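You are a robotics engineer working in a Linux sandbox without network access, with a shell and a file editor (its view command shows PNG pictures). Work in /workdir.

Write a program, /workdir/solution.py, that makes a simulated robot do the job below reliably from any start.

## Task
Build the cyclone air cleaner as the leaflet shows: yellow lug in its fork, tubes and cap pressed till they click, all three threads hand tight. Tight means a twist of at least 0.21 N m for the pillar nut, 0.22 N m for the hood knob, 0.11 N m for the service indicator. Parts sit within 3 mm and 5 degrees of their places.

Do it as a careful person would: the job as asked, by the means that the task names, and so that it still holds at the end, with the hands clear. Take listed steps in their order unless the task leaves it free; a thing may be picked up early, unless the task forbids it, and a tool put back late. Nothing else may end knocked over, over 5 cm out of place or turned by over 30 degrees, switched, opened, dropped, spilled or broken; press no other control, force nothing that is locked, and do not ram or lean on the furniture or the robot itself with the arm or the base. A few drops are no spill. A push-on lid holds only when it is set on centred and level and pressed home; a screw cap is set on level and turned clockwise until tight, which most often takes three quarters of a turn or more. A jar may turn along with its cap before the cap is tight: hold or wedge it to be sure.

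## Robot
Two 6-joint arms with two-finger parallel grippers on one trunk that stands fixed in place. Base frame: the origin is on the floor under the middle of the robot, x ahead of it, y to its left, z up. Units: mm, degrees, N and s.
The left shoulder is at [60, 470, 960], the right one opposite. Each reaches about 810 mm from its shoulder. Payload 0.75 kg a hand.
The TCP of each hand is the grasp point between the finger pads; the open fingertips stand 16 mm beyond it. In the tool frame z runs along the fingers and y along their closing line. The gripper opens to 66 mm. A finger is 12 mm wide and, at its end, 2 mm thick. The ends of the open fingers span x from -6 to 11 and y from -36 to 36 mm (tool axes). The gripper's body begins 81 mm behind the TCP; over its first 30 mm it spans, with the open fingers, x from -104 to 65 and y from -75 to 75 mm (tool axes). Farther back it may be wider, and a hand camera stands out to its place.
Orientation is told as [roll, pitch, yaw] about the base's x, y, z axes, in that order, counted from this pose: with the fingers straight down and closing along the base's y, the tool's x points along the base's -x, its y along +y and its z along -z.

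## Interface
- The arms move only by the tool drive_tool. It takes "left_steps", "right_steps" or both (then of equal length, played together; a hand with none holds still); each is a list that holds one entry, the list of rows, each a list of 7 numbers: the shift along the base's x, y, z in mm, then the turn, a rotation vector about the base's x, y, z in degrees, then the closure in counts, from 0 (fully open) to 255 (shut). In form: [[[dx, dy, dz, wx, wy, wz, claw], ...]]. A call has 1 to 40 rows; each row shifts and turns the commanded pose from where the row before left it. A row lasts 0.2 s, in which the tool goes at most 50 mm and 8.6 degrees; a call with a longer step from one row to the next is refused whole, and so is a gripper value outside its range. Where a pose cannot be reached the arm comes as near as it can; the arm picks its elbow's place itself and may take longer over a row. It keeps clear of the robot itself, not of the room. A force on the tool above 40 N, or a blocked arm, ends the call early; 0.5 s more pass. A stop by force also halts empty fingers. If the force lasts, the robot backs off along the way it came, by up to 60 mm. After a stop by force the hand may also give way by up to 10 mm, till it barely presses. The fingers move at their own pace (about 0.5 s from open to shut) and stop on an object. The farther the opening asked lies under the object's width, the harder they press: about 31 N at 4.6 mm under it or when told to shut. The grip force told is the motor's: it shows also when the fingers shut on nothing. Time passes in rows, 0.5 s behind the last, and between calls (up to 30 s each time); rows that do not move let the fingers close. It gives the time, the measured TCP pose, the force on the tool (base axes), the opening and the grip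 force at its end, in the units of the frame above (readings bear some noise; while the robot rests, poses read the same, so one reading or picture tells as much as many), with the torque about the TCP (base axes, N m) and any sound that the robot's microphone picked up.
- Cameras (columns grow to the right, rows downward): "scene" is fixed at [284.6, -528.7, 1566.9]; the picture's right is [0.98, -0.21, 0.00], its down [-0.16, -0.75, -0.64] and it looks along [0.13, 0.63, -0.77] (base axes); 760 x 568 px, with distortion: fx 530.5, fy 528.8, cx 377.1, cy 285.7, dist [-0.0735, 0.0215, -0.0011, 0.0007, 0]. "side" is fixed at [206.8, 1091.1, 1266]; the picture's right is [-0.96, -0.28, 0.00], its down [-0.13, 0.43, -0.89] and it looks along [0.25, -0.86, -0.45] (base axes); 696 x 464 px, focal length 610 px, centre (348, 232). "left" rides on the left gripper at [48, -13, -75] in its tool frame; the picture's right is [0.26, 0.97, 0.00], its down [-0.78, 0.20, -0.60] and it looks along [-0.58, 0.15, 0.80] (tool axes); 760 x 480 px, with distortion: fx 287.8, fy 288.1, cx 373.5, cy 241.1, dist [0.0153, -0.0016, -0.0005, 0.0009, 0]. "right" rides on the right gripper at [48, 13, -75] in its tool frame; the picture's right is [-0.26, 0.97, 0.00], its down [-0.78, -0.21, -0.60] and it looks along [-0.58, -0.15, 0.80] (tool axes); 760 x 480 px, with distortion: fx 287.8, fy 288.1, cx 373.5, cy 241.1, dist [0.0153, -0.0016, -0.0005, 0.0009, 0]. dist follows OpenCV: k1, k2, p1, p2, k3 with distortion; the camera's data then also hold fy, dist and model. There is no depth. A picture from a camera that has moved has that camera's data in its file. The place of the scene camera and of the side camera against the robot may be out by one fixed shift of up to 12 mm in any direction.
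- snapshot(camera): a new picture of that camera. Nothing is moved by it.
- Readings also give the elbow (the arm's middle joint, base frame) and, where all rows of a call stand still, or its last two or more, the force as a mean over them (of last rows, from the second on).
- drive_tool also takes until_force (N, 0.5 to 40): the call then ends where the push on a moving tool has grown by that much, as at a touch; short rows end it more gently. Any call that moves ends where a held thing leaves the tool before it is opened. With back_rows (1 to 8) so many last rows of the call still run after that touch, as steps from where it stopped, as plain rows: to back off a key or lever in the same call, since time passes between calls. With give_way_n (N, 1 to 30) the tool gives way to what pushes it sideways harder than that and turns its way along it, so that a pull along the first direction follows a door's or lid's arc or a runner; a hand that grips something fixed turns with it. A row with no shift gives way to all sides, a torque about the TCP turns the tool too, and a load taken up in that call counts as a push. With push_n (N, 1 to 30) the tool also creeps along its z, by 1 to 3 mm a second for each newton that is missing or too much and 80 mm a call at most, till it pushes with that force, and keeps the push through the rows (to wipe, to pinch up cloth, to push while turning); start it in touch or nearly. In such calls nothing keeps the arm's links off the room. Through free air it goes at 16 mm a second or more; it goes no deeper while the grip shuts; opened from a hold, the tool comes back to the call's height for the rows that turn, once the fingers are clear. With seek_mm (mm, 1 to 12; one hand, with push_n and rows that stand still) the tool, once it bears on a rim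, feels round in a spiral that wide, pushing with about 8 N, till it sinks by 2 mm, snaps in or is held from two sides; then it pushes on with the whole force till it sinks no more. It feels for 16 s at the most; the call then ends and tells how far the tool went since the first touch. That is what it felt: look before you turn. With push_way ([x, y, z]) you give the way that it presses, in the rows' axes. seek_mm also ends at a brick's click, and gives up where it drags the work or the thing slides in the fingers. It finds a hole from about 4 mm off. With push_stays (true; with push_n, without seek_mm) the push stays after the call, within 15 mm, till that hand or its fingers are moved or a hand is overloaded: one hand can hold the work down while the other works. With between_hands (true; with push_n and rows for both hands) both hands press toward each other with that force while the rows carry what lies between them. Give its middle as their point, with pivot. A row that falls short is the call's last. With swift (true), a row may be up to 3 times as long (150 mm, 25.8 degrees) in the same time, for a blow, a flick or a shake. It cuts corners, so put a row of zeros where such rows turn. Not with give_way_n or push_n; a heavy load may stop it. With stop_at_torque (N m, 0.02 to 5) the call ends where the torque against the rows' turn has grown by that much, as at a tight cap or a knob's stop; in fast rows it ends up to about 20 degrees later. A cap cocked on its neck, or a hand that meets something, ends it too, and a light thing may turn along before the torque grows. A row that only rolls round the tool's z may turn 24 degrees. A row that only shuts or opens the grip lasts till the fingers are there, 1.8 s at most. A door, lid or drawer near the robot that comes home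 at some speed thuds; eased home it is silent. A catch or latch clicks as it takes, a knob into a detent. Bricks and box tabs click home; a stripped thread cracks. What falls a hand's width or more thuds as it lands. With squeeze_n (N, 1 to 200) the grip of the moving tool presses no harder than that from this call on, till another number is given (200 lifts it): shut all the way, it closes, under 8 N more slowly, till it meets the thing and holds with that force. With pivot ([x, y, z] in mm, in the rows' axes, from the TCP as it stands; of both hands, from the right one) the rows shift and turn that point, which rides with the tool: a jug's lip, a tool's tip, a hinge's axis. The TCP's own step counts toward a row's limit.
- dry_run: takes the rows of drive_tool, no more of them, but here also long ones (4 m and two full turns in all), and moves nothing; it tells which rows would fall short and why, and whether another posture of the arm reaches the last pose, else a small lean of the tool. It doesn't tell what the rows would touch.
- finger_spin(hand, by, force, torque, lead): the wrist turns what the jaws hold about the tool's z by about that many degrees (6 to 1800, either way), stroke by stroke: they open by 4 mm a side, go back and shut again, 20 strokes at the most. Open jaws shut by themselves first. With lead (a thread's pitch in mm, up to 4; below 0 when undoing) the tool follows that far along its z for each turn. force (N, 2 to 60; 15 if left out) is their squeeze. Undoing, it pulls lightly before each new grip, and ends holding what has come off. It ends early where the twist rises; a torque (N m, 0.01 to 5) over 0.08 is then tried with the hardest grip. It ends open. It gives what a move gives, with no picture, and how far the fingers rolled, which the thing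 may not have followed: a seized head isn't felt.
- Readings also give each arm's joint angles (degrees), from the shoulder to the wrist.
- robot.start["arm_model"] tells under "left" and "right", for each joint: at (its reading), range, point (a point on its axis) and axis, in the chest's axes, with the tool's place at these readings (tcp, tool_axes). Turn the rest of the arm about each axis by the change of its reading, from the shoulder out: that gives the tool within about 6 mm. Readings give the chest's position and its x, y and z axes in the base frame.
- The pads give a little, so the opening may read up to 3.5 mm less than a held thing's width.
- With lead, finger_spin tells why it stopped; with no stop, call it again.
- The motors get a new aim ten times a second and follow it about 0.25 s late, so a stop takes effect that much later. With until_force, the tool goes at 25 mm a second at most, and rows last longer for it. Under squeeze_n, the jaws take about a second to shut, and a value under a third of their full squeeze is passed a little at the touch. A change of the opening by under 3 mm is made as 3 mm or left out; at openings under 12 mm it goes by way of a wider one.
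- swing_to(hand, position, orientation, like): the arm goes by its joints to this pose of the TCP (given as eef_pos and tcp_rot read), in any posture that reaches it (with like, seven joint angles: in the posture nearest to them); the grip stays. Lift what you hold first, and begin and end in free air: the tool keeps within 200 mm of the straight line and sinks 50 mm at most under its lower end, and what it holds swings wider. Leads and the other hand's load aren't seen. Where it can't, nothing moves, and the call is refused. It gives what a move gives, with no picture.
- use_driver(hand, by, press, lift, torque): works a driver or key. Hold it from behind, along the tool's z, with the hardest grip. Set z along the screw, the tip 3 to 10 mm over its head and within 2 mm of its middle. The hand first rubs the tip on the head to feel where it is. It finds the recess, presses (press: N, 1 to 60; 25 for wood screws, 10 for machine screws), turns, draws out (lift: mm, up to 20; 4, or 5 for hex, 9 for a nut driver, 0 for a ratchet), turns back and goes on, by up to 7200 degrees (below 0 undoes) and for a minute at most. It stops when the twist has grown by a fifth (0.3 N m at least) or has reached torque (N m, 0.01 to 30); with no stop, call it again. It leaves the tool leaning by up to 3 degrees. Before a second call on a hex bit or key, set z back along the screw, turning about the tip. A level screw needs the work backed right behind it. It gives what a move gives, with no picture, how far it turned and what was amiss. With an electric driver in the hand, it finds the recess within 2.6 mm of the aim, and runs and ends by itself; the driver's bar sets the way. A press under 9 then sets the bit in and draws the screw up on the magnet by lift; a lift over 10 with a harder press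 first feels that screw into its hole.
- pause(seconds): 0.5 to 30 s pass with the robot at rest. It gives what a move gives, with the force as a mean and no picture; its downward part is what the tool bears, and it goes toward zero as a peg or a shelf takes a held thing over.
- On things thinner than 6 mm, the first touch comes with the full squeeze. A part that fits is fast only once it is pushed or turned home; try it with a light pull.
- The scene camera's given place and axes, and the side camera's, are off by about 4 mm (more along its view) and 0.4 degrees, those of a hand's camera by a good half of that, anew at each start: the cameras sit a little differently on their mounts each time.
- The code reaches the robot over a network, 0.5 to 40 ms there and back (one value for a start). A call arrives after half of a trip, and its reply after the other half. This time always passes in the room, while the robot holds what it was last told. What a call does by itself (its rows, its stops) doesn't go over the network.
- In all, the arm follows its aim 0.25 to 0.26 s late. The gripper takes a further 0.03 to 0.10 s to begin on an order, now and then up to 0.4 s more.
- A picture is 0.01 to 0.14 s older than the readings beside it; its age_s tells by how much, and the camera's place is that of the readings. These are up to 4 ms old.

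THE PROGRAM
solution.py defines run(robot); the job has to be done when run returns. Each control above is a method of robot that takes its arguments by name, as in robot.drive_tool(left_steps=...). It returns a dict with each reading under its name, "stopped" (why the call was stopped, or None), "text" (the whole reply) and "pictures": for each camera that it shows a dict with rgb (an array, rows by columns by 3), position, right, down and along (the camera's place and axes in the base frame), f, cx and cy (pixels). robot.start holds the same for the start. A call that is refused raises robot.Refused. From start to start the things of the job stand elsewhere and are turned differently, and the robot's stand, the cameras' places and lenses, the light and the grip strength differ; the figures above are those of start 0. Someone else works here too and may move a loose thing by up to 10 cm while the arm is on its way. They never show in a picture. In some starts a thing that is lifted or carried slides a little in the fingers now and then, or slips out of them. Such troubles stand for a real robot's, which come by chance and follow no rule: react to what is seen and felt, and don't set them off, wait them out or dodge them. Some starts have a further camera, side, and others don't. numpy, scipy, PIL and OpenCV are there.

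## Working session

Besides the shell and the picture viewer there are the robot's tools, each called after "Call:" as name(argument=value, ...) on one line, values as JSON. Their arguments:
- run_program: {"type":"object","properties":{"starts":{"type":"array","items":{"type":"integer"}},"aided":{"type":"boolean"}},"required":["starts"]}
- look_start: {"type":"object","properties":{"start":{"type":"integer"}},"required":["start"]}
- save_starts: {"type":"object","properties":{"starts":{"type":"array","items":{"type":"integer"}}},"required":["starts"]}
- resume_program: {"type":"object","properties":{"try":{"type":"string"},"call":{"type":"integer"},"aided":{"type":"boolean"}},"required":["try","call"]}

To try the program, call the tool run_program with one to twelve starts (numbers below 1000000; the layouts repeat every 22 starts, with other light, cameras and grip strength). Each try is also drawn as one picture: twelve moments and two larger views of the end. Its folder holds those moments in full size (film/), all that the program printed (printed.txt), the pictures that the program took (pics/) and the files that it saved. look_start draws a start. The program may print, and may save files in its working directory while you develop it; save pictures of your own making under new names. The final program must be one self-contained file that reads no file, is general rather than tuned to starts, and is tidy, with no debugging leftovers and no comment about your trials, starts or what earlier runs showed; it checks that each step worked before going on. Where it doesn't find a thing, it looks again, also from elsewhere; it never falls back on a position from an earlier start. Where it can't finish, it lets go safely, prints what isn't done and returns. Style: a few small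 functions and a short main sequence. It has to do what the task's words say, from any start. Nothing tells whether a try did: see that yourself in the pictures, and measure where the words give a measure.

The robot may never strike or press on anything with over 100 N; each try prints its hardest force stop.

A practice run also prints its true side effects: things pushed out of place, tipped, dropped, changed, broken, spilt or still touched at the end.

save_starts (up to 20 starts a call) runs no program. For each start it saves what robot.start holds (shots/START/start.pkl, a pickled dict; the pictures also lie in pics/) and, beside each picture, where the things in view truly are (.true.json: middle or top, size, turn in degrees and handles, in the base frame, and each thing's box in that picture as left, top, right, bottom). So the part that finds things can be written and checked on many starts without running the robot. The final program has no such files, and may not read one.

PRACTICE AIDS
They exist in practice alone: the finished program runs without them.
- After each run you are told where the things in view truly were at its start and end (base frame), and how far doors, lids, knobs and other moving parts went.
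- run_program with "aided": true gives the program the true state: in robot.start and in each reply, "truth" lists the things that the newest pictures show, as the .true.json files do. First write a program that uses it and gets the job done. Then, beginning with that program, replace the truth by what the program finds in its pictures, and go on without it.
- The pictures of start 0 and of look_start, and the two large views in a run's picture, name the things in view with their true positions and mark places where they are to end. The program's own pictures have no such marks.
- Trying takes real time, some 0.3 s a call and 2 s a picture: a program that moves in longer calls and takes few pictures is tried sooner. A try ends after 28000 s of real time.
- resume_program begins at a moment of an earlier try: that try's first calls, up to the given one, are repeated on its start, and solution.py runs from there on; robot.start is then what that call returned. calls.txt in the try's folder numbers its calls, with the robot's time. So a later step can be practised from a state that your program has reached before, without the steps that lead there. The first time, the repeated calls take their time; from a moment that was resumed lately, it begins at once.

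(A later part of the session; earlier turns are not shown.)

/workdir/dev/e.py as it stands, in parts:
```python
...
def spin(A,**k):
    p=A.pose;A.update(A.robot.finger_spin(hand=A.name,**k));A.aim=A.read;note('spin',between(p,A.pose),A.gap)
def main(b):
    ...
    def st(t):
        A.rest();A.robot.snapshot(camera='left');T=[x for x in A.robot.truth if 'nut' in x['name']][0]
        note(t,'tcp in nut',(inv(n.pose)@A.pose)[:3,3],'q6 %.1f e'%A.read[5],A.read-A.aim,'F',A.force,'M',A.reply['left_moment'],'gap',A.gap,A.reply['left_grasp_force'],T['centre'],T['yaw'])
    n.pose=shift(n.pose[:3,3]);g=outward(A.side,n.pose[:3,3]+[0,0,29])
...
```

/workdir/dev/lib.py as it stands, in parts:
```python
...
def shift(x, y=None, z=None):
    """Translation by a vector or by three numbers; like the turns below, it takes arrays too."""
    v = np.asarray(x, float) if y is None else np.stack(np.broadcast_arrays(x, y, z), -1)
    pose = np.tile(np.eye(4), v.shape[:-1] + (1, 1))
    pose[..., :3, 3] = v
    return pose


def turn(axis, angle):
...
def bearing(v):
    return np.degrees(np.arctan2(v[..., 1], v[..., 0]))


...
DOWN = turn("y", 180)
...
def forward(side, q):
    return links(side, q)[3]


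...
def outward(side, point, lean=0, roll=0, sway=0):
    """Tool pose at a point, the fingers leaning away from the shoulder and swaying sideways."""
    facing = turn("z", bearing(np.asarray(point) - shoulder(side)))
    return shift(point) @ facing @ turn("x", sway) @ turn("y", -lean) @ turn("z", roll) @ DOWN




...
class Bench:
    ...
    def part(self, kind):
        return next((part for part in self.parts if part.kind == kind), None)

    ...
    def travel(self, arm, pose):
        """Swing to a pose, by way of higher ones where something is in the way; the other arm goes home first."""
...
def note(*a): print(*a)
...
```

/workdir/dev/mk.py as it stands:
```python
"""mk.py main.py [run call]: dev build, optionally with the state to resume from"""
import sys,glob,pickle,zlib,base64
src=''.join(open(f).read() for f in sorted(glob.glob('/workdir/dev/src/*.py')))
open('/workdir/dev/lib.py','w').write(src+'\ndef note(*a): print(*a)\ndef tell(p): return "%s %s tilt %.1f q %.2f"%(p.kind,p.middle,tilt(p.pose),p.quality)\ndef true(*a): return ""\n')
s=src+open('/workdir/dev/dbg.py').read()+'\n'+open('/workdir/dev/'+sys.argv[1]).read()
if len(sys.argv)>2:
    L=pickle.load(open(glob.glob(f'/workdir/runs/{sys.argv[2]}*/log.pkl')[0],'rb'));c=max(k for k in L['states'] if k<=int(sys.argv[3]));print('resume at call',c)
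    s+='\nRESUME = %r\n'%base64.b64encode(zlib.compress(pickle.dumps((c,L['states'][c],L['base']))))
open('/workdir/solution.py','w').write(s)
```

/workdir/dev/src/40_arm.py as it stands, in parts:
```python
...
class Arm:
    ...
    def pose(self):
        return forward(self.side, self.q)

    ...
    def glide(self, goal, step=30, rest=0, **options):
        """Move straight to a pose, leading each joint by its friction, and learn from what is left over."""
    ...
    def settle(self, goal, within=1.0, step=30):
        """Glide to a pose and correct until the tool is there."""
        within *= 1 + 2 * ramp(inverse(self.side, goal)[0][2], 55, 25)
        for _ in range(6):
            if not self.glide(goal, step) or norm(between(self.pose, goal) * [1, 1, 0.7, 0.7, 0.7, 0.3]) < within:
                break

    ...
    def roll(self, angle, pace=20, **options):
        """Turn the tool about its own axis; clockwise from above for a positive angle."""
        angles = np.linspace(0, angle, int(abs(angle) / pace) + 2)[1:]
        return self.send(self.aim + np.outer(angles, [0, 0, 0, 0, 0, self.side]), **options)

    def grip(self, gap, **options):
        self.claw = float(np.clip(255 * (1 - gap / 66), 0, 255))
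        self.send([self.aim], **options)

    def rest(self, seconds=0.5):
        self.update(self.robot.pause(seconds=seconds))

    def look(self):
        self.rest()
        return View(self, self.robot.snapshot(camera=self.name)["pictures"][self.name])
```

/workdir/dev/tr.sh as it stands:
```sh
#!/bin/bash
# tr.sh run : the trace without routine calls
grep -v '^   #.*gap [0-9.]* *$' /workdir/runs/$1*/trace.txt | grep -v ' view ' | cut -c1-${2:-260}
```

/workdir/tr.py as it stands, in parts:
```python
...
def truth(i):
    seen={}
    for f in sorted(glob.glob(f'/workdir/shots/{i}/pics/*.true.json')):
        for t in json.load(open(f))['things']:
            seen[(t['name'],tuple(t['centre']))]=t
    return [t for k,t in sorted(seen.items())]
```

Call:
resume_program(try="017_start0", call=411, aided=true)

```text
start 0: the program ran to its end; ended at 750 s after 165 calls; force stops 0; side effects: none; picture: runs/018_start0/film.png
truly, at the start (base frame, mm): cleaner canister middle [602.0, 262.0, 794.0], turned 57.0 degrees; safety element middle [514.0, 507.0, 769.0], turned -169.0 degrees; main element middle [487.0, 630.0, 782.0], turned 91.0 degrees; sealing washer middle [394.0, -118.0, 765.0], turned -81.0 degrees; cyclone head middle [647.0, 532.0, 786.0], turned -97.0 degrees; rain hood middle [607.0, -1.0, 758.0], turned -87.0 degrees; pillar nut middle [621.0, -179.0, 751.0], turned -130.0 degrees; hood knob middle [505.0, -251.0, 751.0], turned 6.0 degrees; service indicator middle [330.0, -194.0, 754.0], turned 91.0 degrees; transit cap middle [397.0, -257.0, 747.0], turned 86.0 degrees; swirl tube middle [346.0, 214.0, 752.0], turned -68.0 degrees; swirl tube middle [409.0, 343.0, 752.0], turned -57.0 degrees; swirl tube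 middle [366.0, 115.0, 752.0], turned 45.0 degrees; swirl tube middle [346.0, 328.0, 752.0], turned -101.0 degrees; swirl tube middle [422.0, 236.0, 753.0], turned 178.0 degrees; swirl tube middle [394.0, 286.0, 753.0], turned 44.0 degrees
truly, at the end (base frame, mm): cleaner canister middle [540.0, 275.0, 794.0], turned 66.0 degrees; main element middle [537.0, 276.0, 790.0], turned 55.0 degrees; sealing washer middle [537.0, 276.0, 834.0], turned 78.0 degrees; cyclone head middle [647.0, 532.0, 786.0], turned -97.0 degrees; rain hood middle [607.0, -1.0, 758.0], turned -87.0 degrees; pillar nut middle [537.0, 276.0, 890.0], turned 12.0 degrees; hood knob middle [505.0, -251.0, 751.0], turned 6.0 degrees; service indicator middle [330.0, -194.0, 754.0], turned 91.0 degrees; transit cap middle [582.0, 377.0, 798.0], turned -22.0 degrees; swirl tube middle [346.0, 214.0, 752.0], turned -68.0 degrees; swirl tube middle [409.0, 343.0, 752.0], turned -57.0 degrees; swirl tube middle [366.0, 115.0, 752.0], turned 45.0 degrees; swirl tube middle [346.0, 328.0, 752.0], turned -101.0 degrees; swirl tube middle [391.0, 236.0, 752.0], turned 161.0 degrees; swirl tube middle [394.0, 286.0, 753.0], turned 44.0 degrees
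```

```bash
cd /workdir/dev; ./tr.sh 018 220 | grep -v squeeze | sed 's/  */ /g; s/tcp in nut//'
```

```text
0  [-0.1 -0.7 26.5] q6 -0.5 e [ 0.1 0.1 0.1 0. 0. -0.2] F [ 0.3 -0.1 8.6] M [0.0, -0.04, 0.02] gap 40.9 0.1 [541.0, 311.0, 893.0] 111.0
-3  [-0.4 -0.5 26.4] q6 -0.4 e [ 0.2 -0. 0.2 0.1 0. -0.3] F [-2.8 0.7 6. ] M [-0.02, -0.17, 0.0] gap 40.9 0.0 [541.0, 311.0, 893.0] 111.0
-6  [-0. -0.6 26.4] q6 -0.4 e [ 0.3 -0.3 -0.2 0.2 0.7 -0.4] F [-4.6 0.8 12.7] M [-0.01, -0.3, 0.01] gap 40.9 0.1 [541.0, 311.0, 893.0] 111.0
-9  [ 0.3 -0.5 26.1] q6 -0.4 e [ 0.3 -0.6 -0.4 0.3 1. -0.5] F [-9.4 2.7 18.1] M [-0.19, -0.7, -0.02] gap 40.9 0.1 [541.0, 311.0, 893.0] 111.0
-12  [ 1.7 -0.6 26.1] q6 0.0 e [ 0.4 -1.4 -0.3 0.1 0.7 -0.1] F [-9.8 2.8 23.1] M [-0.18, -0.74, -0.01] gap 40.9 0.1 [541.0, 311.0, 893.0] 111.0
0  [-0.1 -0.3 26.5] q6 -0.2 e [ 0.4 -0.5 1. 0. -0.3 0. ] F [-7.6 1.2 7.9] M [-0.06, -0.42, -0.01] gap 40.9 0.0 [541.0, 311.0, 893.0] 111.0
back  [ 0.8 0.1 26.1] q6 149.6 e [ 0.4 -0.2 0.6 0.1 -0. -0.4] F [-5.7 1.5 9.6] M [-0.09, -0.36, -0.03] gap 40.9 0.0 [541.0, 311.0, 894.0] -126.0
set  [-1.1 -0.6 27.1] q6 149.7 e [-0.1 2. 0.2 0.2 -0.2 0.2] F [ 4.3 -1.1 -1.2] M [-0.04, -0.07, 0.03] gap 40.9 0.0 [541.0, 311.0, 894.0] -126.0
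grip  [-1.3 0.4 27.3] q6 149.6 e [-0.1 1.8 0.3 -0.1 -0.2 0.1] F [ 6.9 -2.1 -0.1] M [0.0, 0.09, -0.01] gap 29.4 7.7 [541.0, 311.0, 894.0] -126.0
roll  [-0.9 0.3 27.4] q6 50.2 e [-0.1 1.8 0.4 -0.1 -0.4 0.7] F [ 7.1 -1.9 -0.4] M [0.01, 0.05, 0.06] gap 29.1 7.5 [540.0, 311.0, 893.0] 135.0
roll  [-1.2 -0.4 27.5] q6 -50.3 e [-0.1 1.8 0.4 0. -0.5 0.2] F [ 4.2 -0.7 -0.3] M [-0.02, -0.15, 0.02] gap 29.4 7.7 [540.0, 311.0, 893.0] 34.0
roll  [-1.6 -0. 27.2] q6 -150.2 e [-0.1 1.7 0.5 -0. -0.4 0.3] F [ 4.4 -0.9 0.1] M [0.01, 0.03, 0.04] gap 29.1 7.6 [540.0, 311.0, 893.0] -66.0
back  [-3.1 -0.1 28.1] q6 149.8 e [ 0. 1.6 0.6 -0.1 -0.1 -0.2] F [ 2.3 -0.6 -1. ] M [-0.01, -0.01, -0.04] gap 41.2 0.0 [540.0, 311.0, 893.0] -65.0
set  [-0.1 0.7 27.6] q6 149.6 e [ 0.3 2.1 0.7 -0.4 -0.1 0.1] F [ 0.2 -0.1 -2.1] M [-0.02, -0.06, -0.01] gap 41.2 0.1 [540.0, 311.0, 893.0] -65.0
grip  [-0.5 -0.7 28.6] q6 149.2 e [ 0.3 2. 0.6 0. 0.1 -0.2] F [-0.4 -0.1 -0.3] M [0.0, -0.06, -0.04] gap 29.4 5.6 [540.0, 311.0, 893.0] -65.0
roll  [-2. -0.6 29. ] q6 49.4 e [ 0.3 1.9 0.7 0.1 0.4 -0.1] F [ 0.8 -1. 0.1] M [0.03, 0.1, 0.02] gap 29.4 5.2 [540.0, 311.0, 892.0] -159.0
roll  [-1.3 0.5 29.4] q6 -50.4 e [0.2 1.9 0.7 0. 0.3 0.1] F [-0.2 -0.8 0.1] M [0.01, 0.06, 0.04] gap 29.4 5.8 [540.0, 311.0, 892.0] 102.0
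roll  [-0.6 0.3 29.8] q6 -150.2 e [ 0.2 1.8 0.6 -0.1 0.2 0.3] F [-0.7 -0.5 0. ] M [-0.04, -0.12, 0.07] gap 29.4 6.0 [540.0, 311.0, 892.0] 2.0
back  [ 1.7 0.5 31.6] q6 149.6 e [ 0.1 1.6 0.6 -0. -0.3 -0.4] F [ 2.4 -0.9 -0.9] M [-0.04, -0.03, 0.02] gap 41.2 0.0 [540.0, 311.0, 892.0] 2.0
set  [-0.9 0.2 25.2] q6 149.9 e [-0.3 2.1 0.1 0.2 -0.2 -0.3] F [ 4.3 -1.3 -1.3] M [-0.07, -0.04, -0.01] gap 41.2 0.2 [540.0, 311.0, 892.0] 2.0
grip  [-1.1 -0.3 26. ] q6 150.1 e [-0.1 1.9 0.2 -0.1 -0.2 -0.1] F [ 4.3 -1.1 -0.1] M [-0.07, 0.0, -0.02] gap 29.8 7.5 [540.0, 311.0, 892.0] 2.0
roll  [-0.8 0.1 26.2] q6 50.5 e [-0.2 1.9 0.3 -0. -0.3 0.3] F [ 6.9 -1.9 -0.2] M [-0.03, 0.06, 0.03] gap 29.4 6.2 [540.0, 311.0, 891.0] -91.0
roll  [-1.3 -0.2 26.4] q6 -49.5 e [-0.2 1.8 0.3 0.1 -0.2 0.2] F [ 5.8 -1.8 0.2] M [0.01, 0.01, 0.03] gap 29.4 6.0 [540.0, 311.0, 891.0] 170.0
roll  [-1.4 -0.3 26.7] q6 -149.2 e [-0.1 1.8 0.3 -0.1 -0.2 0.6] F [ 3.5 -0.7 0.1] M [-0.03, -0.05, 0.02] gap 29.4 6.5 [540.0, 311.0, 891.0] 70.0
back  [-2.5 -1. 27.6] q6 149.9 e [ 0. 1.7 0.4 -0.1 -0. -0.1] F [ 0.9 -0.5 -1.1] M [-0.02, -0.01, 0.01] gap 41.2 0.1 [540.0, 311.0, 891.0] 70.0
set  [ 0.3 0.2 25.4] q6 149.6 e [ 0.3 2. -0. -0.2 0.3 0.3] F [ 4.7 -1.5 -0.8] M [-0.03, 0.11, -0.03] gap 41.2 0.0 [540.0, 311.0, 891.0] 70.0
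grip  [-0.6 -1. 26.8] q6 149.5 e [ 0.5 1.6 0.4 -0.1 -0. 0.2] F [ 2. -1.2 0.2] M [-0.05, 0.01, -0.05] gap 29.4 7.9 [540.0, 311.0, 891.0] 71.0
roll  [-1. -0. 26.6] q6 50.4 e [ 0.3 1.6 0.5 -0. 0. 1. ] F [ 2.4 -1.4 -0.3] M [0.04, 0.14, 0.09] gap 29.4 7.6 [540.0, 311.0, 890.0] 1.0
roll  [-0.9 -0.5 27. ] q6 -50.4 e [ 0.3 1.5 0.6 0.2 -0.1 0.2] F [ 0.6 -1.2 -0.1] M [-0.03, -0.01, 0.05] gap 29.4 8.4 [540.0, 311.0, 890.0] 0.0
roll  [-0.1 0.6 27.5] q6 -150.4 e [ 0.2 1.5 0.5 -0.1 -0.1 0.2] F [ 0.1 -0.9 -0. ] M [-0.04, -0.07, 0.02] gap 29.4 7.9 [540.0, 311.0, 890.0] -2.0
back  [ 0.3 1.4 28.4] q6 149.7 e [ 0.2 1.4 0.5 -0.1 -0.1 -0.3] F [ 2.4 -1.2 -0.2] M [0.05, 0.05, -0.02] gap 41.2 0.0 [540.0, 311.0, 890.0] -2.0
set  [ 0.1 -0.8 25.5] q6 150.1 e [-0.1 2. 0.9 -0.1 -0.1 -0. ] F [ 0.1 -0.1 -2.3] M [-0.06, -0.07, 0.02] gap 41.2 0.0 [540.0, 311.0, 890.0] -2.0
grip  [ 0.5 -2.3 28.4] q6 150.1 e [ 0. 1.7 0.9 -0. -0.1 -0. ] F [ 0.2 -0.4 -0.1] M [-0.09, 0.03, 0.04] gap 29.4 7.6 [540.0, 311.0, 890.0] -2.0
 #535 718s drive l 6 [0. 0. 0.] p [536.3 295.5 871.3] F [-2. 1. 1.] Mz 0.1 gap 2.2 {'stopped': 'stopped in row 5 (left hand): the held thing left the tool; the commanded pose is now the measured one', 'stopped in ro
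roll  [ -5.9 -17.1 29. ] q6 71.2 e [ 0.1 -0. 0.1 0.3 -0. -0.1] F [-1.9 0.3 1.6] M [0.03, -0.03, 0.11] gap 0.0 23.7 [547.0, 310.0, 890.0] -2.0
roll  [-0.4 3.2 29.9] q6 -29.1 e [-2.5 0.8 -1.5 0.8 2.5 -0.4] F [-1.2 5.7 -1.7] M [-0.13, 0.09, 0.13] gap 0.0 24.0 [559.0, 300.0, 890.0] 1.0
roll  [ -2. -10.5 31.2] q6 -128.0 e [-0.5 1.6 -3.3 -0.7 3.9 0.7] F [ 0.2 1. -2. ] M [0.0, 0.31, 0.1] gap 0.0 24.1 [519.0, 283.0, 890.0] -1.0
hard  [ -9.3 -34.8 32.1] q6 19.7 e [ 1.5 0.3 -1. 1.9 0.6 -1.6] F [ 1.5 -5.3 4.1] M [0.09, 0.11, -0.07] gap 5.3 30.9 [537.0, 276.0, 890.0] 15.0
roll  [ -9.4 -34.7 32.1] q6 16.9 e [ 1.4 0.2 -1. 1.9 0.6 -1.4] F [ 0.3 -4.7 5.2] M [0.03, 0.05, -0.03] gap 5.3 31.2 [537.0, 276.0, 890.0] 15.0
roll  [ -9.6 -34.2 32.3] q6 14.0 e [ 1.4 0.2 -1. 1.9 0.8 -1.3] F [-1.1 -4.6 0.5] M [-0.01, -0.1, 0.0] gap 5.3 30.7 [537.0, 276.0, 890.0] 15.0
roll  [ -9.6 -34. 32.2] q6 11.0 e [ 1.4 0.2 -1. 1.9 0.8 -1.3] F [-1.6 -4. 2.2] M [0.02, 0.01, -0.01] gap 5.0 31.5 [537.0, 276.0, 890.0] 15.0
roll  [ -9.9 -33.7 32.2] q6 8.1 e [ 1.4 0.2 -1. 1.9 0.9 -1.3] F [-1.8 -3.8 2.6] M [0.05, -0.05, -0.06] gap 5.0 30.9 [537.0, 276.0, 890.0] 15.0
roll  [-10. -33.5 32.2] q6 5.3 e [ 1.3 0.2 -1. 1.9 0.9 -1. ] F [-2.4 -3.5 2.3] M [-0.05, -0.06, -0.05] gap 5.0 30.5 [537.0, 276.0, 890.0] 15.0
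roll  [-10. -33.4 32.1] q6 2.4 e [ 1.3 0.3 -1. 1.9 1. -0.9] F [-1.6 -4.1 0.9] M [-0.06, -0.09, 0.01] gap 5.0 31.4 [537.0, 276.0, 890.0] 14.0
roll  [ -9.9 -32.9 32.2] q6 -0.6 e [ 1.3 0.3 -1.1 1.9 1.1 -0.9] F [-4. -3.1 -0.2] M [-0.02, -0.12, 0.05] gap 5.0 30.8 [537.0, 276.0, 890.0] 12.0
roll  [ -9.9 -32.6 32.2] q6 -3.5 e [ 1.2 0.3 -1.1 1.9 1.1 -0.8] F [-1.8 -3.5 1.3] M [-0.03, -0.08, 0.04] gap 5.0 30.7 [537.0, 276.0, 890.0] 12.0
```

```bash
cd /workdir/dev
cat > m1.py <<'EOF'
def main(b):
    A=b.left;C=b.part('canister');n=b.part('nut');A.held=None
    def st(t,k=1):
        M=[]
        for _ in range(k): A.rest();M.append(A.reply['left_moment'][2])
        A.robot.snapshot(camera='left');T=[x for x in A.robot.truth if 'nut' in x['name']][0]
        note(t,(inv(n.pose)@A.pose)[:3,3],'q6 %.1f e %.2f'%(A.read[5],(A.read-A.aim)[5]),'F',A.force.round(),'M',M,'gap',A.gap,A.reply['left_grasp_force'],T['centre'],T['yaw'])
    n.pose=shift(n.pose[:3,3]-[1,0,0]);g=outward(A.side,n.pose[:3,3]+[0,0,29])
    b.travel(A,shift(0,0,110)@g);A.grip(41);A.settle(shift(0,0,100)@g);A.settle(shift(0,0,15)@g,step=15)
    for k in range(6):
        A.roll(-150-A.side*A.aim[5]);st('back')
        g=shift(n.pose[:3,3]+[0,0,27.8-min(1.25*k,4.2)])@turn('z',bearing(A.pose[:,1])-90)@DOWN@shift(-1,0,0);A.settle(shift(0,0,4)@g);A.glide(g,2);st('set')
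        A.grip(0,squeeze_n=200)
        if k<4: A.roll(300,stop_at_torque=.15);st('roll',4)
        if k==4:
            for j in range(10): A.roll(3);st('fine',4)
        if k==5:
            A.roll(60,3,stop_at_torque=.3);st('slow',4)
        A.grip(41);st('open',4);A.glide(shift(0,0,5)@A.pose)
    A.glide(shift(0,0,110)@A.pose);A.grip(66)
    b.travel(A,forward(A.side,A.home))
EOF
cat e3.py m1.py > e.py;  python mk.py e.py 017 999
```

```text
resume at call 411
```

Call:
resume_program(try="017_start0", call=411, aided=true)

```text
start 0: the program ran to its end; ended at 800 s after 213 calls; force stops 0; side effects: none; picture: runs/019_start0/film.png
truly, at the start (base frame, mm): cleaner canister middle [602.0, 262.0, 794.0], turned 57.0 degrees; safety element middle [514.0, 507.0, 769.0], turned -169.0 degrees; main element middle [487.0, 630.0, 782.0], turned 91.0 degrees; sealing washer middle [394.0, -118.0, 765.0], turned -81.0 degrees; cyclone head middle [647.0, 532.0, 786.0], turned -97.0 degrees; rain hood middle [607.0, -1.0, 758.0], turned -87.0 degrees; pillar nut middle [621.0, -179.0, 751.0], turned -130.0 degrees; hood knob middle [505.0, -251.0, 751.0], turned 6.0 degrees; service indicator middle [330.0, -194.0, 754.0], turned 91.0 degrees; transit cap middle [397.0, -257.0, 747.0], turned 86.0 degrees; swirl tube middle [346.0, 214.0, 752.0], turned -68.0 degrees; swirl tube middle [409.0, 343.0, 752.0], turned -57.0 degrees; swirl tube middle [366.0, 115.0, 752.0], turned 45.0 degrees; swirl tube middle [346.0, 328.0, 752.0], turned -101.0 degrees; swirl tube middle [422.0, 236.0, 753.0], turned 178.0 degrees; swirl tube middle [394.0, 286.0, 753.0], turned 44.0 degrees
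truly, at the end (base frame, mm): cleaner canister middle [545.0, 310.0, 794.0], turned 58.0 degrees; main element middle [543.0, 311.0, 790.0], turned 47.0 degrees; sealing washer middle [542.0, 311.0, 834.0], turned 70.0 degrees; cyclone head middle [647.0, 532.0, 786.0], turned -97.0 degrees; rain hood middle [607.0, -1.0, 758.0], turned -87.0 degrees; pillar nut middle [543.0, 311.0, 890.0], turned -92.0 degrees; hood knob middle [505.0, -251.0, 751.0], turned 6.0 degrees; service indicator middle [330.0, -194.0, 754.0], turned 91.0 degrees; transit cap middle [601.0, 405.0, 798.0], turned -30.0 degrees; swirl tube middle [346.0, 214.0, 752.0], turned -68.0 degrees; swirl tube middle [409.0, 343.0, 752.0], turned -57.0 degrees; swirl tube middle [366.0, 115.0, 752.0], turned 45.0 degrees; swirl tube middle [346.0, 328.0, 752.0], turned -101.0 degrees; swirl tube middle [405.0, 235.0, 752.0], turned -165.0 degrees; swirl tube middle [394.0, 286.0, 753.0], turned 44.0 degrees
```

```bash
cd /workdir/dev; ./tr.sh 019 320 | grep -v squeeze | sed 's/  */ /g'
```

```text
back [-3. 0.4 44.7] q6 149.9 e -0.05 F [ 3. -1. -1.] M [-0.03] gap 40.9 0.1 [540.0, 311.0, 893.0] 111.0
set [-0.3 0.3 26.8] q6 149.7 e -0.23 F [ 1. -0. 2.] M [0.01] gap 40.9 0.0 [540.0, 311.0, 893.0] 111.0
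 #433 626s drive l 16 [0. 0. 0.] p [540.4 311.7 867.6] F [ 3. -1. 2.] Mz 0.04 gap 29.1 {'stop_at_torque': 0.15} 
roll [ 0.1 0.2 25.6] q6 -149.5 e 0.48 F [ 2. -0. 2.] M [0.05, 0.03, 0.06, 0.05] gap 29.1 31.6 [540.0, 311.0, 892.0] 173.0
open [ 0.2 1. 25.5] q6 -149.9 e 0.16 F [1. 0. 3.] M [0.06, 0.01, 0.01, 0.03] gap 40.9 0.0 [540.0, 311.0, 892.0] 173.0
back [ 1.7 -0.3 34.5] q6 149.6 e -0.37 F [ 3. -1. -1.] M [-0.02] gap 40.9 0.1 [540.0, 311.0, 892.0] 173.0
set [-0.4 0.6 27.7] q6 149.6 e 0.01 F [ 1. -0. 1.] M [-0.03] gap 40.9 0.0 [540.0, 311.0, 892.0] 173.0
 #455 649s drive l 16 [0. 0. 0.] p [539.8 311.5 868.2] F [-1. -0. 7.] Mz 0.04 gap 28.8 {'stop_at_torque': 0.15} 
roll [-0.7 -0.1 26.3] q6 -150.4 e 0.01 F [ 1. -0. 5.] M [0.02, 0.03, 0.04, 0.06] gap 28.8 30.5 [540.0, 311.0, 891.0] -128.0
open [-0.6 0.1 26.2] q6 -150.3 e 0.10 F [ 1. -0. 0.] M [0.03, 0.03, 0.01, 0.04] gap 40.9 0.1 [540.0, 311.0, 891.0] -128.0
back [ 1.3 0.8 35.5] q6 149.7 e -0.28 F [-1. 0. -2.] M [0.0] gap 40.9 0.0 [540.0, 311.0, 891.0] -128.0
set [ 0.4 1.3 25.5] q6 149.7 e -0.40 F [ 2. -1. 6.] M [-0.03] gap 40.9 0.2 [540.0, 311.0, 891.0] -128.0
 #477 672s drive l 16 [0. 0. 0.] p [540.9 312.4 866.7] F [-1. 2. -2.] Mz -0.36 gap 29.4 {'stop_at_torque': 0.15} {'stopped': 'stopped in row 15 (left hand): the torque grew by the amount asked; the commanded pose is now the measured one', 'stopped in row 15 (left hand)': 'the torque grew by the amount asked; the com
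roll [ 0.5 0.8 24.8] q6 -90.4 e 0.46 F [-2. 1. -1.] M [-0.39, -0.34, -0.34, -0.31] gap 29.1 30.4 [541.0, 312.0, 890.0] -10.0
open [ 0.6 0.6 24.5] q6 -88.2 e 2.68 F [ 1. -0. 0.] M [-0.01, -0.03, -0.04, -0.04] gap 41.2 0.0 [541.0, 312.0, 890.0] -10.0
back [ 7. -4. 53.5] q6 152.1 e 2.11 F [ 1. -0. 1.] M [-0.01] gap 41.2 0.1 [541.0, 312.0, 890.0] -10.0
set [-1.9 1.3 25.4] q6 152.1 e 2.04 F [0. 0. 1.] M [0.01] gap 41.2 0.1 [541.0, 312.0, 890.0] -10.0
 #503 696s drive l 16 [0. 0. 0.] p [539.5 312.8 866.6] F [-1. 1. -0.] Mz -0.09 gap 29.4 {'stop_at_torque': 0.15} {'stopped': 'stopped in row 2 (left hand): the torque grew by the amount asked; the commanded pose is now the measured one', 'stopped in row 2 (left hand)': 'the torque grew by the amount asked; the comma
roll [-0.9 1.3 24.6] q6 148.1 e 0.03 F [-2. 1. -1.] M [-0.08, -0.07, -0.05, -0.07] gap 29.1 30.6 [540.0, 312.0, 890.0] -16.0
open [-1. 0.6 24.7] q6 148.5 e 0.45 F [-1. 0. -0.] M [0.02, 0.02, 0.01, 0.03] gap 40.9 0.2 [540.0, 312.0, 890.0] -16.0
back [ 2.6 -0.4 44.7] q6 150.3 e 0.31 F [-1. 0. -2.] M [0.0] gap 40.9 0.2 [540.0, 312.0, 890.0] -16.0
set [ 3.7 -0.5 23.8] q6 150.5 e 0.61 F [-7. 2. 3.] M [0.04] gap 40.9 0.1 [540.0, 312.0, 890.0] -16.0
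fine [ 4. -2.3 23.8] q6 148.0 e 1.15 F [-5. 1. 3.] M [0.13, 0.06, 0.09, 0.11] gap 28.8 31.0 [542.0, 312.0, 890.0] -17.0
fine [ 4. -2.4 23.8] q6 145.4 e 1.59 F [-9. 2. 1.] M [0.21, 0.2, 0.18, 0.24] gap 28.8 30.7 [542.0, 312.0, 890.0] -19.0
fine [ 4.4 -2.4 23.8] q6 141.6 e 0.78 F [-9. 2. 2.] M [0.11, 0.05, 0.08, 0.04] gap 28.8 31.1 [543.0, 312.0, 890.0] -21.0
fine [ 4.5 -2.6 23.6] q6 138.8 e 0.96 F [-5. 0. 3.] M [0.1, 0.06, 0.08, 0.15] gap 28.8 31.5 [543.0, 312.0, 890.0] -23.0
fine [ 4.6 -2.7 23.6] q6 135.5 e 0.68 F [-8. 2. 2.] M [0.13, 0.13, 0.05, 0.1] gap 28.8 31.4 [543.0, 312.0, 890.0] -26.0
fine [ 4.9 -2.9 23.7] q6 132.8 e 0.99 F [-9. 3. 1.] M [0.18, 0.17, 0.08, 0.08] gap 28.8 30.7 [544.0, 312.0, 890.0] -28.0
fine [ 5. -3. 23.7] q6 129.8 e 0.96 F [-3. 0. 2.] M [0.09, 0.2, 0.09, 0.07] gap 28.8 30.9 [544.0, 312.0, 890.0] -30.0
fine [ 5. -3.1 23.6] q6 126.8 e 0.98 F [-5. 1. 2.] M [0.18, 0.11, 0.11, 0.11] gap 28.8 31.0 [544.0, 312.0, 890.0] -32.0
fine [ 4.9 -3.1 23.6] q6 123.4 e 0.60 F [-7. 1. 2.] M [0.12, 0.12, 0.08, 0.11] gap 28.8 31.0 [544.0, 312.0, 890.0] -34.0
fine [ 5.2 -3.3 24. ] q6 120.6 e 0.79 F [-6. 1. 2.] M [0.14, 0.13, 0.07, 0.15] gap 28.5 31.3 [545.0, 312.0, 890.0] -35.0
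open [ 5.3 -3.1 23.9] q6 120.6 e 0.78 F [ 1. -0. 0.] M [-0.02, -0.01, -0.02, -0.01] gap 40.6 0.0 [545.0, 312.0, 890.0] -35.0
back [10.2 0.4 40.2] q6 149.9 e -0.09 F [ 2. -0. -1.] M [-0.02] gap 40.6 0.0 [545.0, 312.0, 890.0] -35.0
set [ 2.3 -3.1 23.3] q6 150.3 e 0.37 F [ 3. -1. 8.] M [0.02] gap 40.6 0.0 [544.0, 312.0, 890.0] -34.0
 #609 784s drive l 21 [0. 0. 0.] p [542. 309.9 864.7] F [-1. 0. 5.] Mz 0.04 gap 28.8 {'stop_at_torque': 0.3} 
slow [ 1.6 -1.6 22.7] q6 89.8 e -0.10 F [-1. 0. 5.] M [0.02, 0.02, 0.05, 0.03] gap 28.8 31.1 [543.0, 311.0, 890.0] -92.0
open [ 1.7 -1.6 22.9] q6 89.8 e -0.12 F [ 1. -0. 0.] M [0.03, 0.02, -0.02, -0.04] gap 40.9 0.0 [543.0, 311.0, 890.0] -92.0
```

```bash
cd /workdir/dev; grep -i 'heard\|^#\|stopped' ../runs/019*/texts.txt; grep -c heard ../runs/01[78]*/texts.txt
```

```text
#477 time: 672.5
stopped in row 15 (left hand): the torque grew by the amount asked; the commanded pose is now the measured one
#503 time: 695.8
stopped in row 2 (left hand): the torque grew by the amount asked; the commanded pose is now the measured one
../runs/017_start0/texts.txt:0
../runs/018_start0/texts.txt:0
```

```bash
cd /workdir/dev; cat > m1.py <<'EOF'
def main(b):
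    A=b.left;C=b.part('canister');n=b.part('nut');A.held=None
    def st(t,k=4):
        M=[]
        for _ in range(k): A.rest();M.append(A.reply['left_moment'][2])
        A.robot.snapshot(camera='left');T=[x for x in A.robot.truth if 'nut' in x['name']][0]
        note(t,(inv(n.pose)@A.pose)[:3,3].round(),'q6 %.1f e %.1f'%(A.read[5],(A.read-A.aim)[5]),'M %.2f'%np.mean(M),A.reply['left_grasp_force'],T['yaw'],A.robot.truth[0]['yaw'])
    n.pose=shift(n.pose[:3,3]-[1,0,0]);g=outward(A.side,n.pose[:3,3]+[0,0,29])
    b.travel(A,shift(0,0,110)@g);A.grip(41);A.settle(shift(0,0,100)@g);A.settle(shift(0,0,15)@g,step=15)
    for k in range(3):
        A.roll(-150-A.side*A.aim[5])
        g=shift(n.pose[:3,3]+[0,0,27.8-min(1.25*k,4.2)])@turn('z',bearing(A.pose[:,1])-90)@DOWN@shift(-1,0,0);A.settle(shift(0,0,4)@g);A.glide(g,2)
        A.grip(0,squeeze_n=8)
        if k<2: A.roll(300);st('roll');A.grip(41);A.glide(shift(0,0,5)@A.pose)
    A.roll(200);st('roll')
    for j in range(12): A.roll(5);st('light')
    A.grip(41);A.roll(-120);A.grip(0,squeeze_n=200);st('hard')
    for j in range(20): A.roll(3);st('fine')
    A.grip(41);A.glide(shift(0,0,110)@A.pose);A.grip(66)
    b.travel(A,forward(A.side,A.home))
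EOF
cat e3.py m1.py > e.py;  python mk.py e.py 017 999
```

```text
resume at call 411
```

Call:
resume_program(try="017_start0", call=411, aided=true)

```text
start 0: the program ran to its end; ended at 831 s after 254 calls; force stops 0; side effects: none; picture: runs/020_start0/film.png
truly, at the start (base frame, mm): cleaner canister middle [602.0, 262.0, 794.0], turned 57.0 degrees; safety element middle [514.0, 507.0, 769.0], turned -169.0 degrees; main element middle [487.0, 630.0, 782.0], turned 91.0 degrees; sealing washer middle [394.0, -118.0, 765.0], turned -81.0 degrees; cyclone head middle [647.0, 532.0, 786.0], turned -97.0 degrees; rain hood middle [607.0, -1.0, 758.0], turned -87.0 degrees; pillar nut middle [621.0, -179.0, 751.0], turned -130.0 degrees; hood knob middle [505.0, -251.0, 751.0], turned 6.0 degrees; service indicator middle [330.0, -194.0, 754.0], turned 91.0 degrees; transit cap middle [397.0, -257.0, 747.0], turned 86.0 degrees; swirl tube middle [346.0, 214.0, 752.0], turned -68.0 degrees; swirl tube middle [409.0, 343.0, 752.0], turned -57.0 degrees; swirl tube middle [366.0, 115.0, 752.0], turned 45.0 degrees; swirl tube middle [346.0, 328.0, 752.0], turned -101.0 degrees; swirl tube middle [422.0, 236.0, 753.0], turned 178.0 degrees; swirl tube middle [394.0, 286.0, 753.0], turned 44.0 degrees
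truly, at the end (base frame, mm): cleaner canister middle [541.0, 310.0, 794.0], turned 58.0 degrees; main element middle [538.0, 311.0, 790.0], turned 48.0 degrees; sealing washer middle [537.0, 312.0, 834.0], turned 70.0 degrees; cyclone head middle [647.0, 532.0, 786.0], turned -97.0 degrees; rain hood middle [607.0, -1.0, 758.0], turned -87.0 degrees; pillar nut middle [538.0, 311.0, 890.0], turned -32.0 degrees; hood knob middle [505.0, -251.0, 751.0], turned 6.0 degrees; service indicator middle [330.0, -194.0, 754.0], turned 91.0 degrees; transit cap middle [596.0, 405.0, 798.0], turned -29.0 degrees; swirl tube middle [346.0, 214.0, 752.0], turned -68.0 degrees; swirl tube middle [409.0, 343.0, 752.0], turned -57.0 degrees; swirl tube middle [366.0, 115.0, 752.0], turned 45.0 degrees; swirl tube middle [346.0, 328.0, 752.0], turned -101.0 degrees; swirl tube middle [405.0, 235.0, 752.0], turned -165.0 degrees; swirl tube middle [394.0, 286.0, 753.0], turned 44.0 degrees
```

```bash
cd /workdir/dev; ./tr.sh 020 320 | grep -v squeeze | sed 's/  */ /g'
```

```text
roll [ 1. 0. 25.] q6 -150.3 e 0.2 M 0.04 5.9 -180.0 59.0
roll [ 0. 0. 25.] q6 -150.5 e 0.1 M 0.04 5.1 -111.0 59.0
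roll [-1. 1. 24.] q6 -50.6 e 0.4 M 0.01 5.3 57.0 59.0
light [-1. 1. 24.] q6 -55.6 e 0.4 M 0.02 5.3 52.0 59.0
light [-1. 1. 24.] q6 -60.7 e 0.3 M 0.06 5.2 47.0 59.0
light [-1. 1. 24.] q6 -65.7 e 0.3 M 0.04 5.0 42.0 59.0
light [-1. 1. 24.] q6 -70.6 e 0.4 M 0.04 5.1 37.0 59.0
light [-1. 1. 24.] q6 -75.5 e 0.5 M 0.03 5.0 32.0 59.0
light [-0. 1. 24.] q6 -80.6 e 0.4 M 0.03 4.9 27.0 59.0
light [-0. 1. 24.] q6 -85.6 e 0.4 M 0.04 5.3 22.0 59.0
light [-0. 1. 23.] q6 -90.5 e 0.5 M 0.04 5.3 17.0 59.0
light [-0. 1. 23.] q6 -95.8 e 0.2 M 0.04 5.0 12.0 59.0
light [-0. 1. 23.] q6 -100.7 e 0.3 M 0.04 4.6 7.0 59.0
light [-0. 1. 23.] q6 -105.6 e 0.4 M 0.04 5.6 3.0 59.0
light [-0. 1. 23.] q6 -110.5 e 0.5 M 0.10 6.6 0.0 59.0
hard [-2. -0. 23.] q6 8.8 e -0.2 M 0.00 31.0 10.0 59.0
fine [-2. -0. 23.] q6 6.4 e 0.4 M 0.03 30.9 8.0 59.0
fine [-2. 0. 23.] q6 3.1 e 0.1 M 0.03 30.5 5.0 59.0
fine [-2. 0. 23.] q6 0.5 e 0.5 M 0.03 30.8 2.0 59.0
fine [-2. 0. 23.] q6 -2.7 e 0.3 M 0.03 31.7 -1.0 59.0
fine [-2. 0. 23.] q6 -5.6 e 0.4 M 0.03 30.8 -4.0 59.0
fine [-2. 0. 23.] q6 -8.6 e 0.4 M 0.07 31.2 -7.0 59.0
fine [-2. 0. 23.] q6 -11.6 e 0.4 M 0.07 30.9 -9.0 59.0
fine [-2. 0. 23.] q6 -14.0 e 1.0 M 0.14 31.3 -11.0 59.0
fine [-2. 0. 23.] q6 -16.9 e 1.1 M 0.19 31.1 -14.0 59.0
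fine [-2. 0. 23.] q6 -20.8 e 0.2 M 0.05 30.9 -17.0 59.0
fine [-2. 0. 23.] q6 -22.6 e 1.4 M 0.23 30.9 -18.0 59.0
fine [-2. 0. 23.] q6 -25.7 e 1.3 M 0.21 30.5 -19.0 59.0
fine [-2. 0. 23.] q6 -28.7 e 1.3 M 0.19 30.7 -21.0 59.0
fine [-2. 0. 23.] q6 -32.5 e 0.6 M 0.04 31.0 -23.0 59.0
fine [-2. 1. 23.] q6 -35.9 e 0.1 M 0.06 31.2 -24.0 59.0
fine [-2. 0. 23.] q6 -38.7 e 0.3 M 0.10 30.3 -25.0 59.0
fine [-2. 0. 23.] q6 -41.0 e 1.0 M 0.17 31.4 -26.0 59.0
fine [-2. 0. 23.] q6 -44.3 e 0.7 M 0.17 30.8 -28.0 59.0
fine [-2. 1. 23.] q6 -46.8 e 1.2 M 0.19 30.8 -29.0 59.0
fine [-2. 0. 23.] q6 -50.0 e 1.0 M 0.16 31.3 -32.0 58.0
```

```bash
cd /workdir/dev; cat > m1.py <<'EOF'
def main(b):
    A=b.left;C=b.part('canister');n=b.part('nut');A.held=None
    def st(t):
        M=A.reply['left_moment'][2]
        A.robot.snapshot(camera='left');T=[x for x in A.robot.truth if 'nut' in x['name']][0]
        note(t,(inv(n.pose)@A.pose)[:3,3].round(),'q6 %.1f e %.1f'%(A.read[5],(A.read-A.aim)[5]),'M',M,T['yaw'],T['foot_top_z'][0],[x['yaw'] for x in A.robot.truth if x['name'][:4] in('clea','main','seal')])
    n.pose=shift(n.pose[:3,3]-[4,0,4.2]);g=outward(A.side,n.pose[:3,3]+[0,0,29])
    b.travel(A,shift(0,0,110)@g);A.grip(41);A.settle(shift(0,0,100)@g);A.settle(shift(0,0,15)@g,step=15)
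    A.roll(-150-A.side*A.aim[5])
    g=shift(n.pose[:3,3]+[0,0,28])@turn('z',bearing(A.pose[:,1])-90)@DOWN@shift(-.5,0,0);A.settle(shift(0,0,4)@g);A.glide(g,2)
    A.grip(0,squeeze_n=200);st('hard');A.look()
    for j in range(20): A.roll(10,3);st('fine')
    A.look();spin(A,by=720,force=15,torque=.3,lead=1.5);st('spin')
    A.grip(41);A.glide(shift(0,0,110)@A.pose);A.grip(66)
    b.travel(A,forward(A.side,A.home))
EOF
cat e3.py m1.py > e.py;  python mk.py e.py 020 999
```

```text
resume at call 664
```

Call:
resume_program(try="020_start0", call=664, aided=true)

```text
start 0: the program ran to its end; ended at 905 s after 65 calls; force stops 0; side effects: none; picture: runs/021_start0/film.png
truly, at the start (base frame, mm): cleaner canister middle [602.0, 262.0, 794.0], turned 57.0 degrees; safety element middle [514.0, 507.0, 769.0], turned -169.0 degrees; main element middle [487.0, 630.0, 782.0], turned 91.0 degrees; sealing washer middle [394.0, -118.0, 765.0], turned -81.0 degrees; cyclone head middle [647.0, 532.0, 786.0], turned -97.0 degrees; rain hood middle [607.0, -1.0, 758.0], turned -87.0 degrees; pillar nut middle [621.0, -179.0, 751.0], turned -130.0 degrees; hood knob middle [505.0, -251.0, 751.0], turned 6.0 degrees; service indicator middle [330.0, -194.0, 754.0], turned 91.0 degrees; transit cap middle [397.0, -257.0, 747.0], turned 86.0 degrees; swirl tube middle [346.0, 214.0, 752.0], turned -68.0 degrees; swirl tube middle [409.0, 343.0, 752.0], turned -57.0 degrees; swirl tube middle [366.0, 115.0, 752.0], turned 45.0 degrees; swirl tube middle [346.0, 328.0, 752.0], turned -101.0 degrees; swirl tube middle [422.0, 236.0, 753.0], turned 178.0 degrees; swirl tube middle [394.0, 286.0, 753.0], turned 44.0 degrees
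truly, at the end (base frame, mm): cleaner canister middle [542.0, 309.0, 794.0], turned 58.0 degrees; main element middle [539.0, 310.0, 790.0], turned 47.0 degrees; sealing washer middle [538.0, 311.0, 834.0], turned 69.0 degrees; cyclone head middle [647.0, 532.0, 786.0], turned -97.0 degrees; rain hood middle [607.0, -1.0, 758.0], turned -87.0 degrees; pillar nut middle [539.0, 311.0, 890.0], turned -166.0 degrees; hood knob middle [505.0, -251.0, 751.0], turned 6.0 degrees; service indicator middle [330.0, -194.0, 754.0], turned 91.0 degrees; transit cap middle [598.0, 404.0, 798.0], turned -30.0 degrees; swirl tube middle [346.0, 214.0, 752.0], turned -68.0 degrees; swirl tube middle [409.0, 343.0, 752.0], turned -57.0 degrees; swirl tube middle [366.0, 115.0, 752.0], turned 45.0 degrees; swirl tube middle [346.0, 328.0, 752.0], turned -101.0 degrees; swirl tube middle [405.0, 235.0, 752.0], turned -165.0 degrees; swirl tube middle [394.0, 286.0, 753.0], turned 44.0 degrees
```

```bash
cd /workdir/dev; ./tr.sh 021 320 | grep -v squeeze | sed 's/  */ /g'; python rv.py 021 0:nut-:40 1:nut-:40
```

```text
hard [ 1. 1. 29.] q6 149.5 e -0.0 M 0.0 -32.0 837.0 [58.0, 48.0, 70.0]
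fine [ 2. 0. 29.] q6 141.3 e 1.8 M 0.23 -35.0 837.0 [58.0, 48.0, 70.0]
fine [ 2. -1. 28.] q6 130.9 e 1.4 M 0.21 -35.0 837.0 [58.0, 48.0, 70.0]
fine [ 2. -2. 28.] q6 122.0 e 2.5 M 0.37 -36.0 837.0 [58.0, 48.0, 70.0]
fine [ 2. -3. 28.] q6 110.3 e 0.8 M 0.05 -41.0 837.0 [58.0, 47.0, 70.0]
fine [ 2. -3. 28.] q6 100.5 e 0.9 M 0.05 -49.0 837.0 [58.0, 47.0, 70.0]
fine [ 1. -3. 29.] q6 90.3 e 0.8 M 0.05 -59.0 837.0 [58.0, 47.0, 70.0]
fine [ 1. -3. 28.] q6 82.4 e 2.9 M 0.43 -66.0 837.0 [58.0, 47.0, 70.0]
fine [ 0. -3. 28.] q6 70.4 e 0.9 M 0.03 -78.0 837.0 [58.0, 47.0, 70.0]
fine [-0. -2. 28.] q6 60.1 e 0.5 M 0.07 -89.0 837.0 [58.0, 47.0, 70.0]
fine [-1. -1. 28.] q6 50.2 e 0.7 M 0.07 -99.0 837.0 [58.0, 47.0, 70.0]
fine [-1. -1. 28.] q6 43.4 e 3.9 M 0.54 -105.0 837.0 [58.0, 47.0, 70.0]
fine [-1. -1. 29.] q6 30.2 e 0.7 M 0.05 -117.0 837.0 [58.0, 47.0, 69.0]
fine [-1. -0. 28.] q6 20.2 e 0.6 M 0.05 -128.0 837.0 [58.0, 47.0, 69.0]
fine [-1. 1. 28.] q6 10.3 e 0.8 M 0.06 -139.0 837.0 [58.0, 47.0, 69.0]
fine [-1. 1. 28.] q6 0.2 e 0.7 M 0.06 -149.0 837.0 [58.0, 47.0, 69.0]
fine [-0. 2. 29.] q6 -10.0 e 0.5 M 0.08 -159.0 837.0 [58.0, 47.0, 69.0]
fine [-0. 2. 29.] q6 -17.1 e 3.4 M 0.51 -166.0 837.0 [58.0, 47.0, 69.0]
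fine [ 2. 1. 28.] q6 -28.6 e 1.8 M 0.29 -166.0 837.0 [58.0, 47.0, 69.0]
fine [ 2. 0. 28.] q6 -39.4 e 1.1 M 0.14 -166.0 836.0 [58.0, 47.0, 69.0]
fine [ 3. 0. 28.] q6 -48.4 e 2.1 M 0.28 -166.0 837.0 [58.0, 47.0, 69.0]
 #724 900s finge l p [537.3 309.7 869.5] F [-2. 1. -0.] Mz -0.04 gap 45.9 {'by': 720, 'force': 15, 'torque': 0.3, 'lead': 1.5} {'stopped': 'the twist at the wrist rose to the torque asked for', 'fingers rolled': 243.0, 'strokes': 4}
spin [ -1.9 -2.1 4. 0.1 0.1 -68.9] 45.9
spin [ 1. -2. 32.] q6 -117.2 e 0.0 M -0.04 -166.0 837.0 [58.0, 47.0, 69.0]
```

```bash
cd /workdir/dev
cat > m1.py <<'EOF'
def main(b):
    A=b.left;C=b.part('canister');n=b.part('nut');A.held=None
    def st(t):
        M=A.reply['left_moment'][2]
        A.robot.snapshot(camera='left');T=[x for x in A.robot.truth if 'nut' in x['name']][0]
        note(t,(inv(n.pose)@A.pose)[:3,3].round(),'q6 %.1f e %.1f'%(A.read[5],(A.read-A.aim)[5]),'M',M,T['yaw'],T['foot_top_z'][0],[x['yaw'] for x in A.robot.truth if x['name'][:4] in('clea','main','seal')])
    n.pose=shift(n.pose[:3,3]+[1,-.5,0]);g=outward(A.side,n.pose[:3,3]+[0,0,29])
    b.travel(A,shift(0,0,110)@g);A.grip(41);A.settle(shift(0,0,100)@g);A.settle(shift(0,0,15)@g,step=15)
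    for k in range(3):
        A.roll(-150-A.side*A.aim[5])
        g=shift(n.pose[:3,3]+[0,0,26.5])@turn('z',bearing(A.pose[:,1])-90)@DOWN@shift(-2,0,0);A.settle(shift(0,0,4)@g);A.glide(g,2)
        A.grip(0,squeeze_n=200);st('hard')
        for j in range((12,3,3)[k]): A.roll(*((10,3),(100,8),(100,20))[k]);st('fine')
        A.grip(41);A.glide(shift(0,0,5)@A.pose)
    A.glide(shift(0,0,110)@A.pose);A.grip(66)
    b.travel(A,forward(A.side,A.home))
EOF
cat e3.py m1.py > e.py;  python mk.py e.py 021 999
```

```text
resume at call 728
```

Call:
resume_program(try="021_start0", call=728, aided=true)

```text
start 0: the program ran to its end; ended at 976 s after 76 calls; force stops 0; side effects: none; picture: runs/022_start0/film.png
truly, at the start (base frame, mm): cleaner canister middle [602.0, 262.0, 794.0], turned 57.0 degrees; safety element middle [514.0, 507.0, 769.0], turned -169.0 degrees; main element middle [487.0, 630.0, 782.0], turned 91.0 degrees; sealing washer middle [394.0, -118.0, 765.0], turned -81.0 degrees; cyclone head middle [647.0, 532.0, 786.0], turned -97.0 degrees; rain hood middle [607.0, -1.0, 758.0], turned -87.0 degrees; pillar nut middle [621.0, -179.0, 751.0], turned -130.0 degrees; hood knob middle [505.0, -251.0, 751.0], turned 6.0 degrees; service indicator middle [330.0, -194.0, 754.0], turned 91.0 degrees; transit cap middle [397.0, -257.0, 747.0], turned 86.0 degrees; swirl tube middle [346.0, 214.0, 752.0], turned -68.0 degrees; swirl tube middle [409.0, 343.0, 752.0], turned -57.0 degrees; swirl tube middle [366.0, 115.0, 752.0], turned 45.0 degrees; swirl tube middle [346.0, 328.0, 752.0], turned -101.0 degrees; swirl tube middle [422.0, 236.0, 753.0], turned 178.0 degrees; swirl tube middle [394.0, 286.0, 753.0],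 turned 44.0 degrees
truly, at the end (base frame, mm): cleaner canister middle [540.0, 310.0, 794.0], turned 55.0 degrees; main element middle [537.0, 310.0, 790.0], turned 44.0 degrees; sealing washer middle [537.0, 311.0, 834.0], turned 67.0 degrees; cyclone head middle [647.0, 532.0, 786.0], turned -97.0 degrees; rain hood middle [607.0, -1.0, 758.0], turned -87.0 degrees; pillar nut middle [537.0, 311.0, 890.0], turned -169.0 degrees; hood knob middle [505.0, -251.0, 751.0], turned 6.0 degrees; service indicator middle [330.0, -194.0, 754.0], turned 91.0 degrees; transit cap middle [600.0, 402.0, 798.0], turned -32.0 degrees; swirl tube middle [346.0, 214.0, 752.0], turned -68.0 degrees; swirl tube middle [409.0, 343.0, 752.0], turned -57.0 degrees; swirl tube middle [366.0, 115.0, 752.0], turned 45.0 degrees; swirl tube middle [346.0, 328.0, 752.0], turned -101.0 degrees; swirl tube middle [402.0, 235.0, 752.0], turned -170.0 degrees; swirl tube middle [394.0, 286.0, 753.0], turned 44.0 degrees
```

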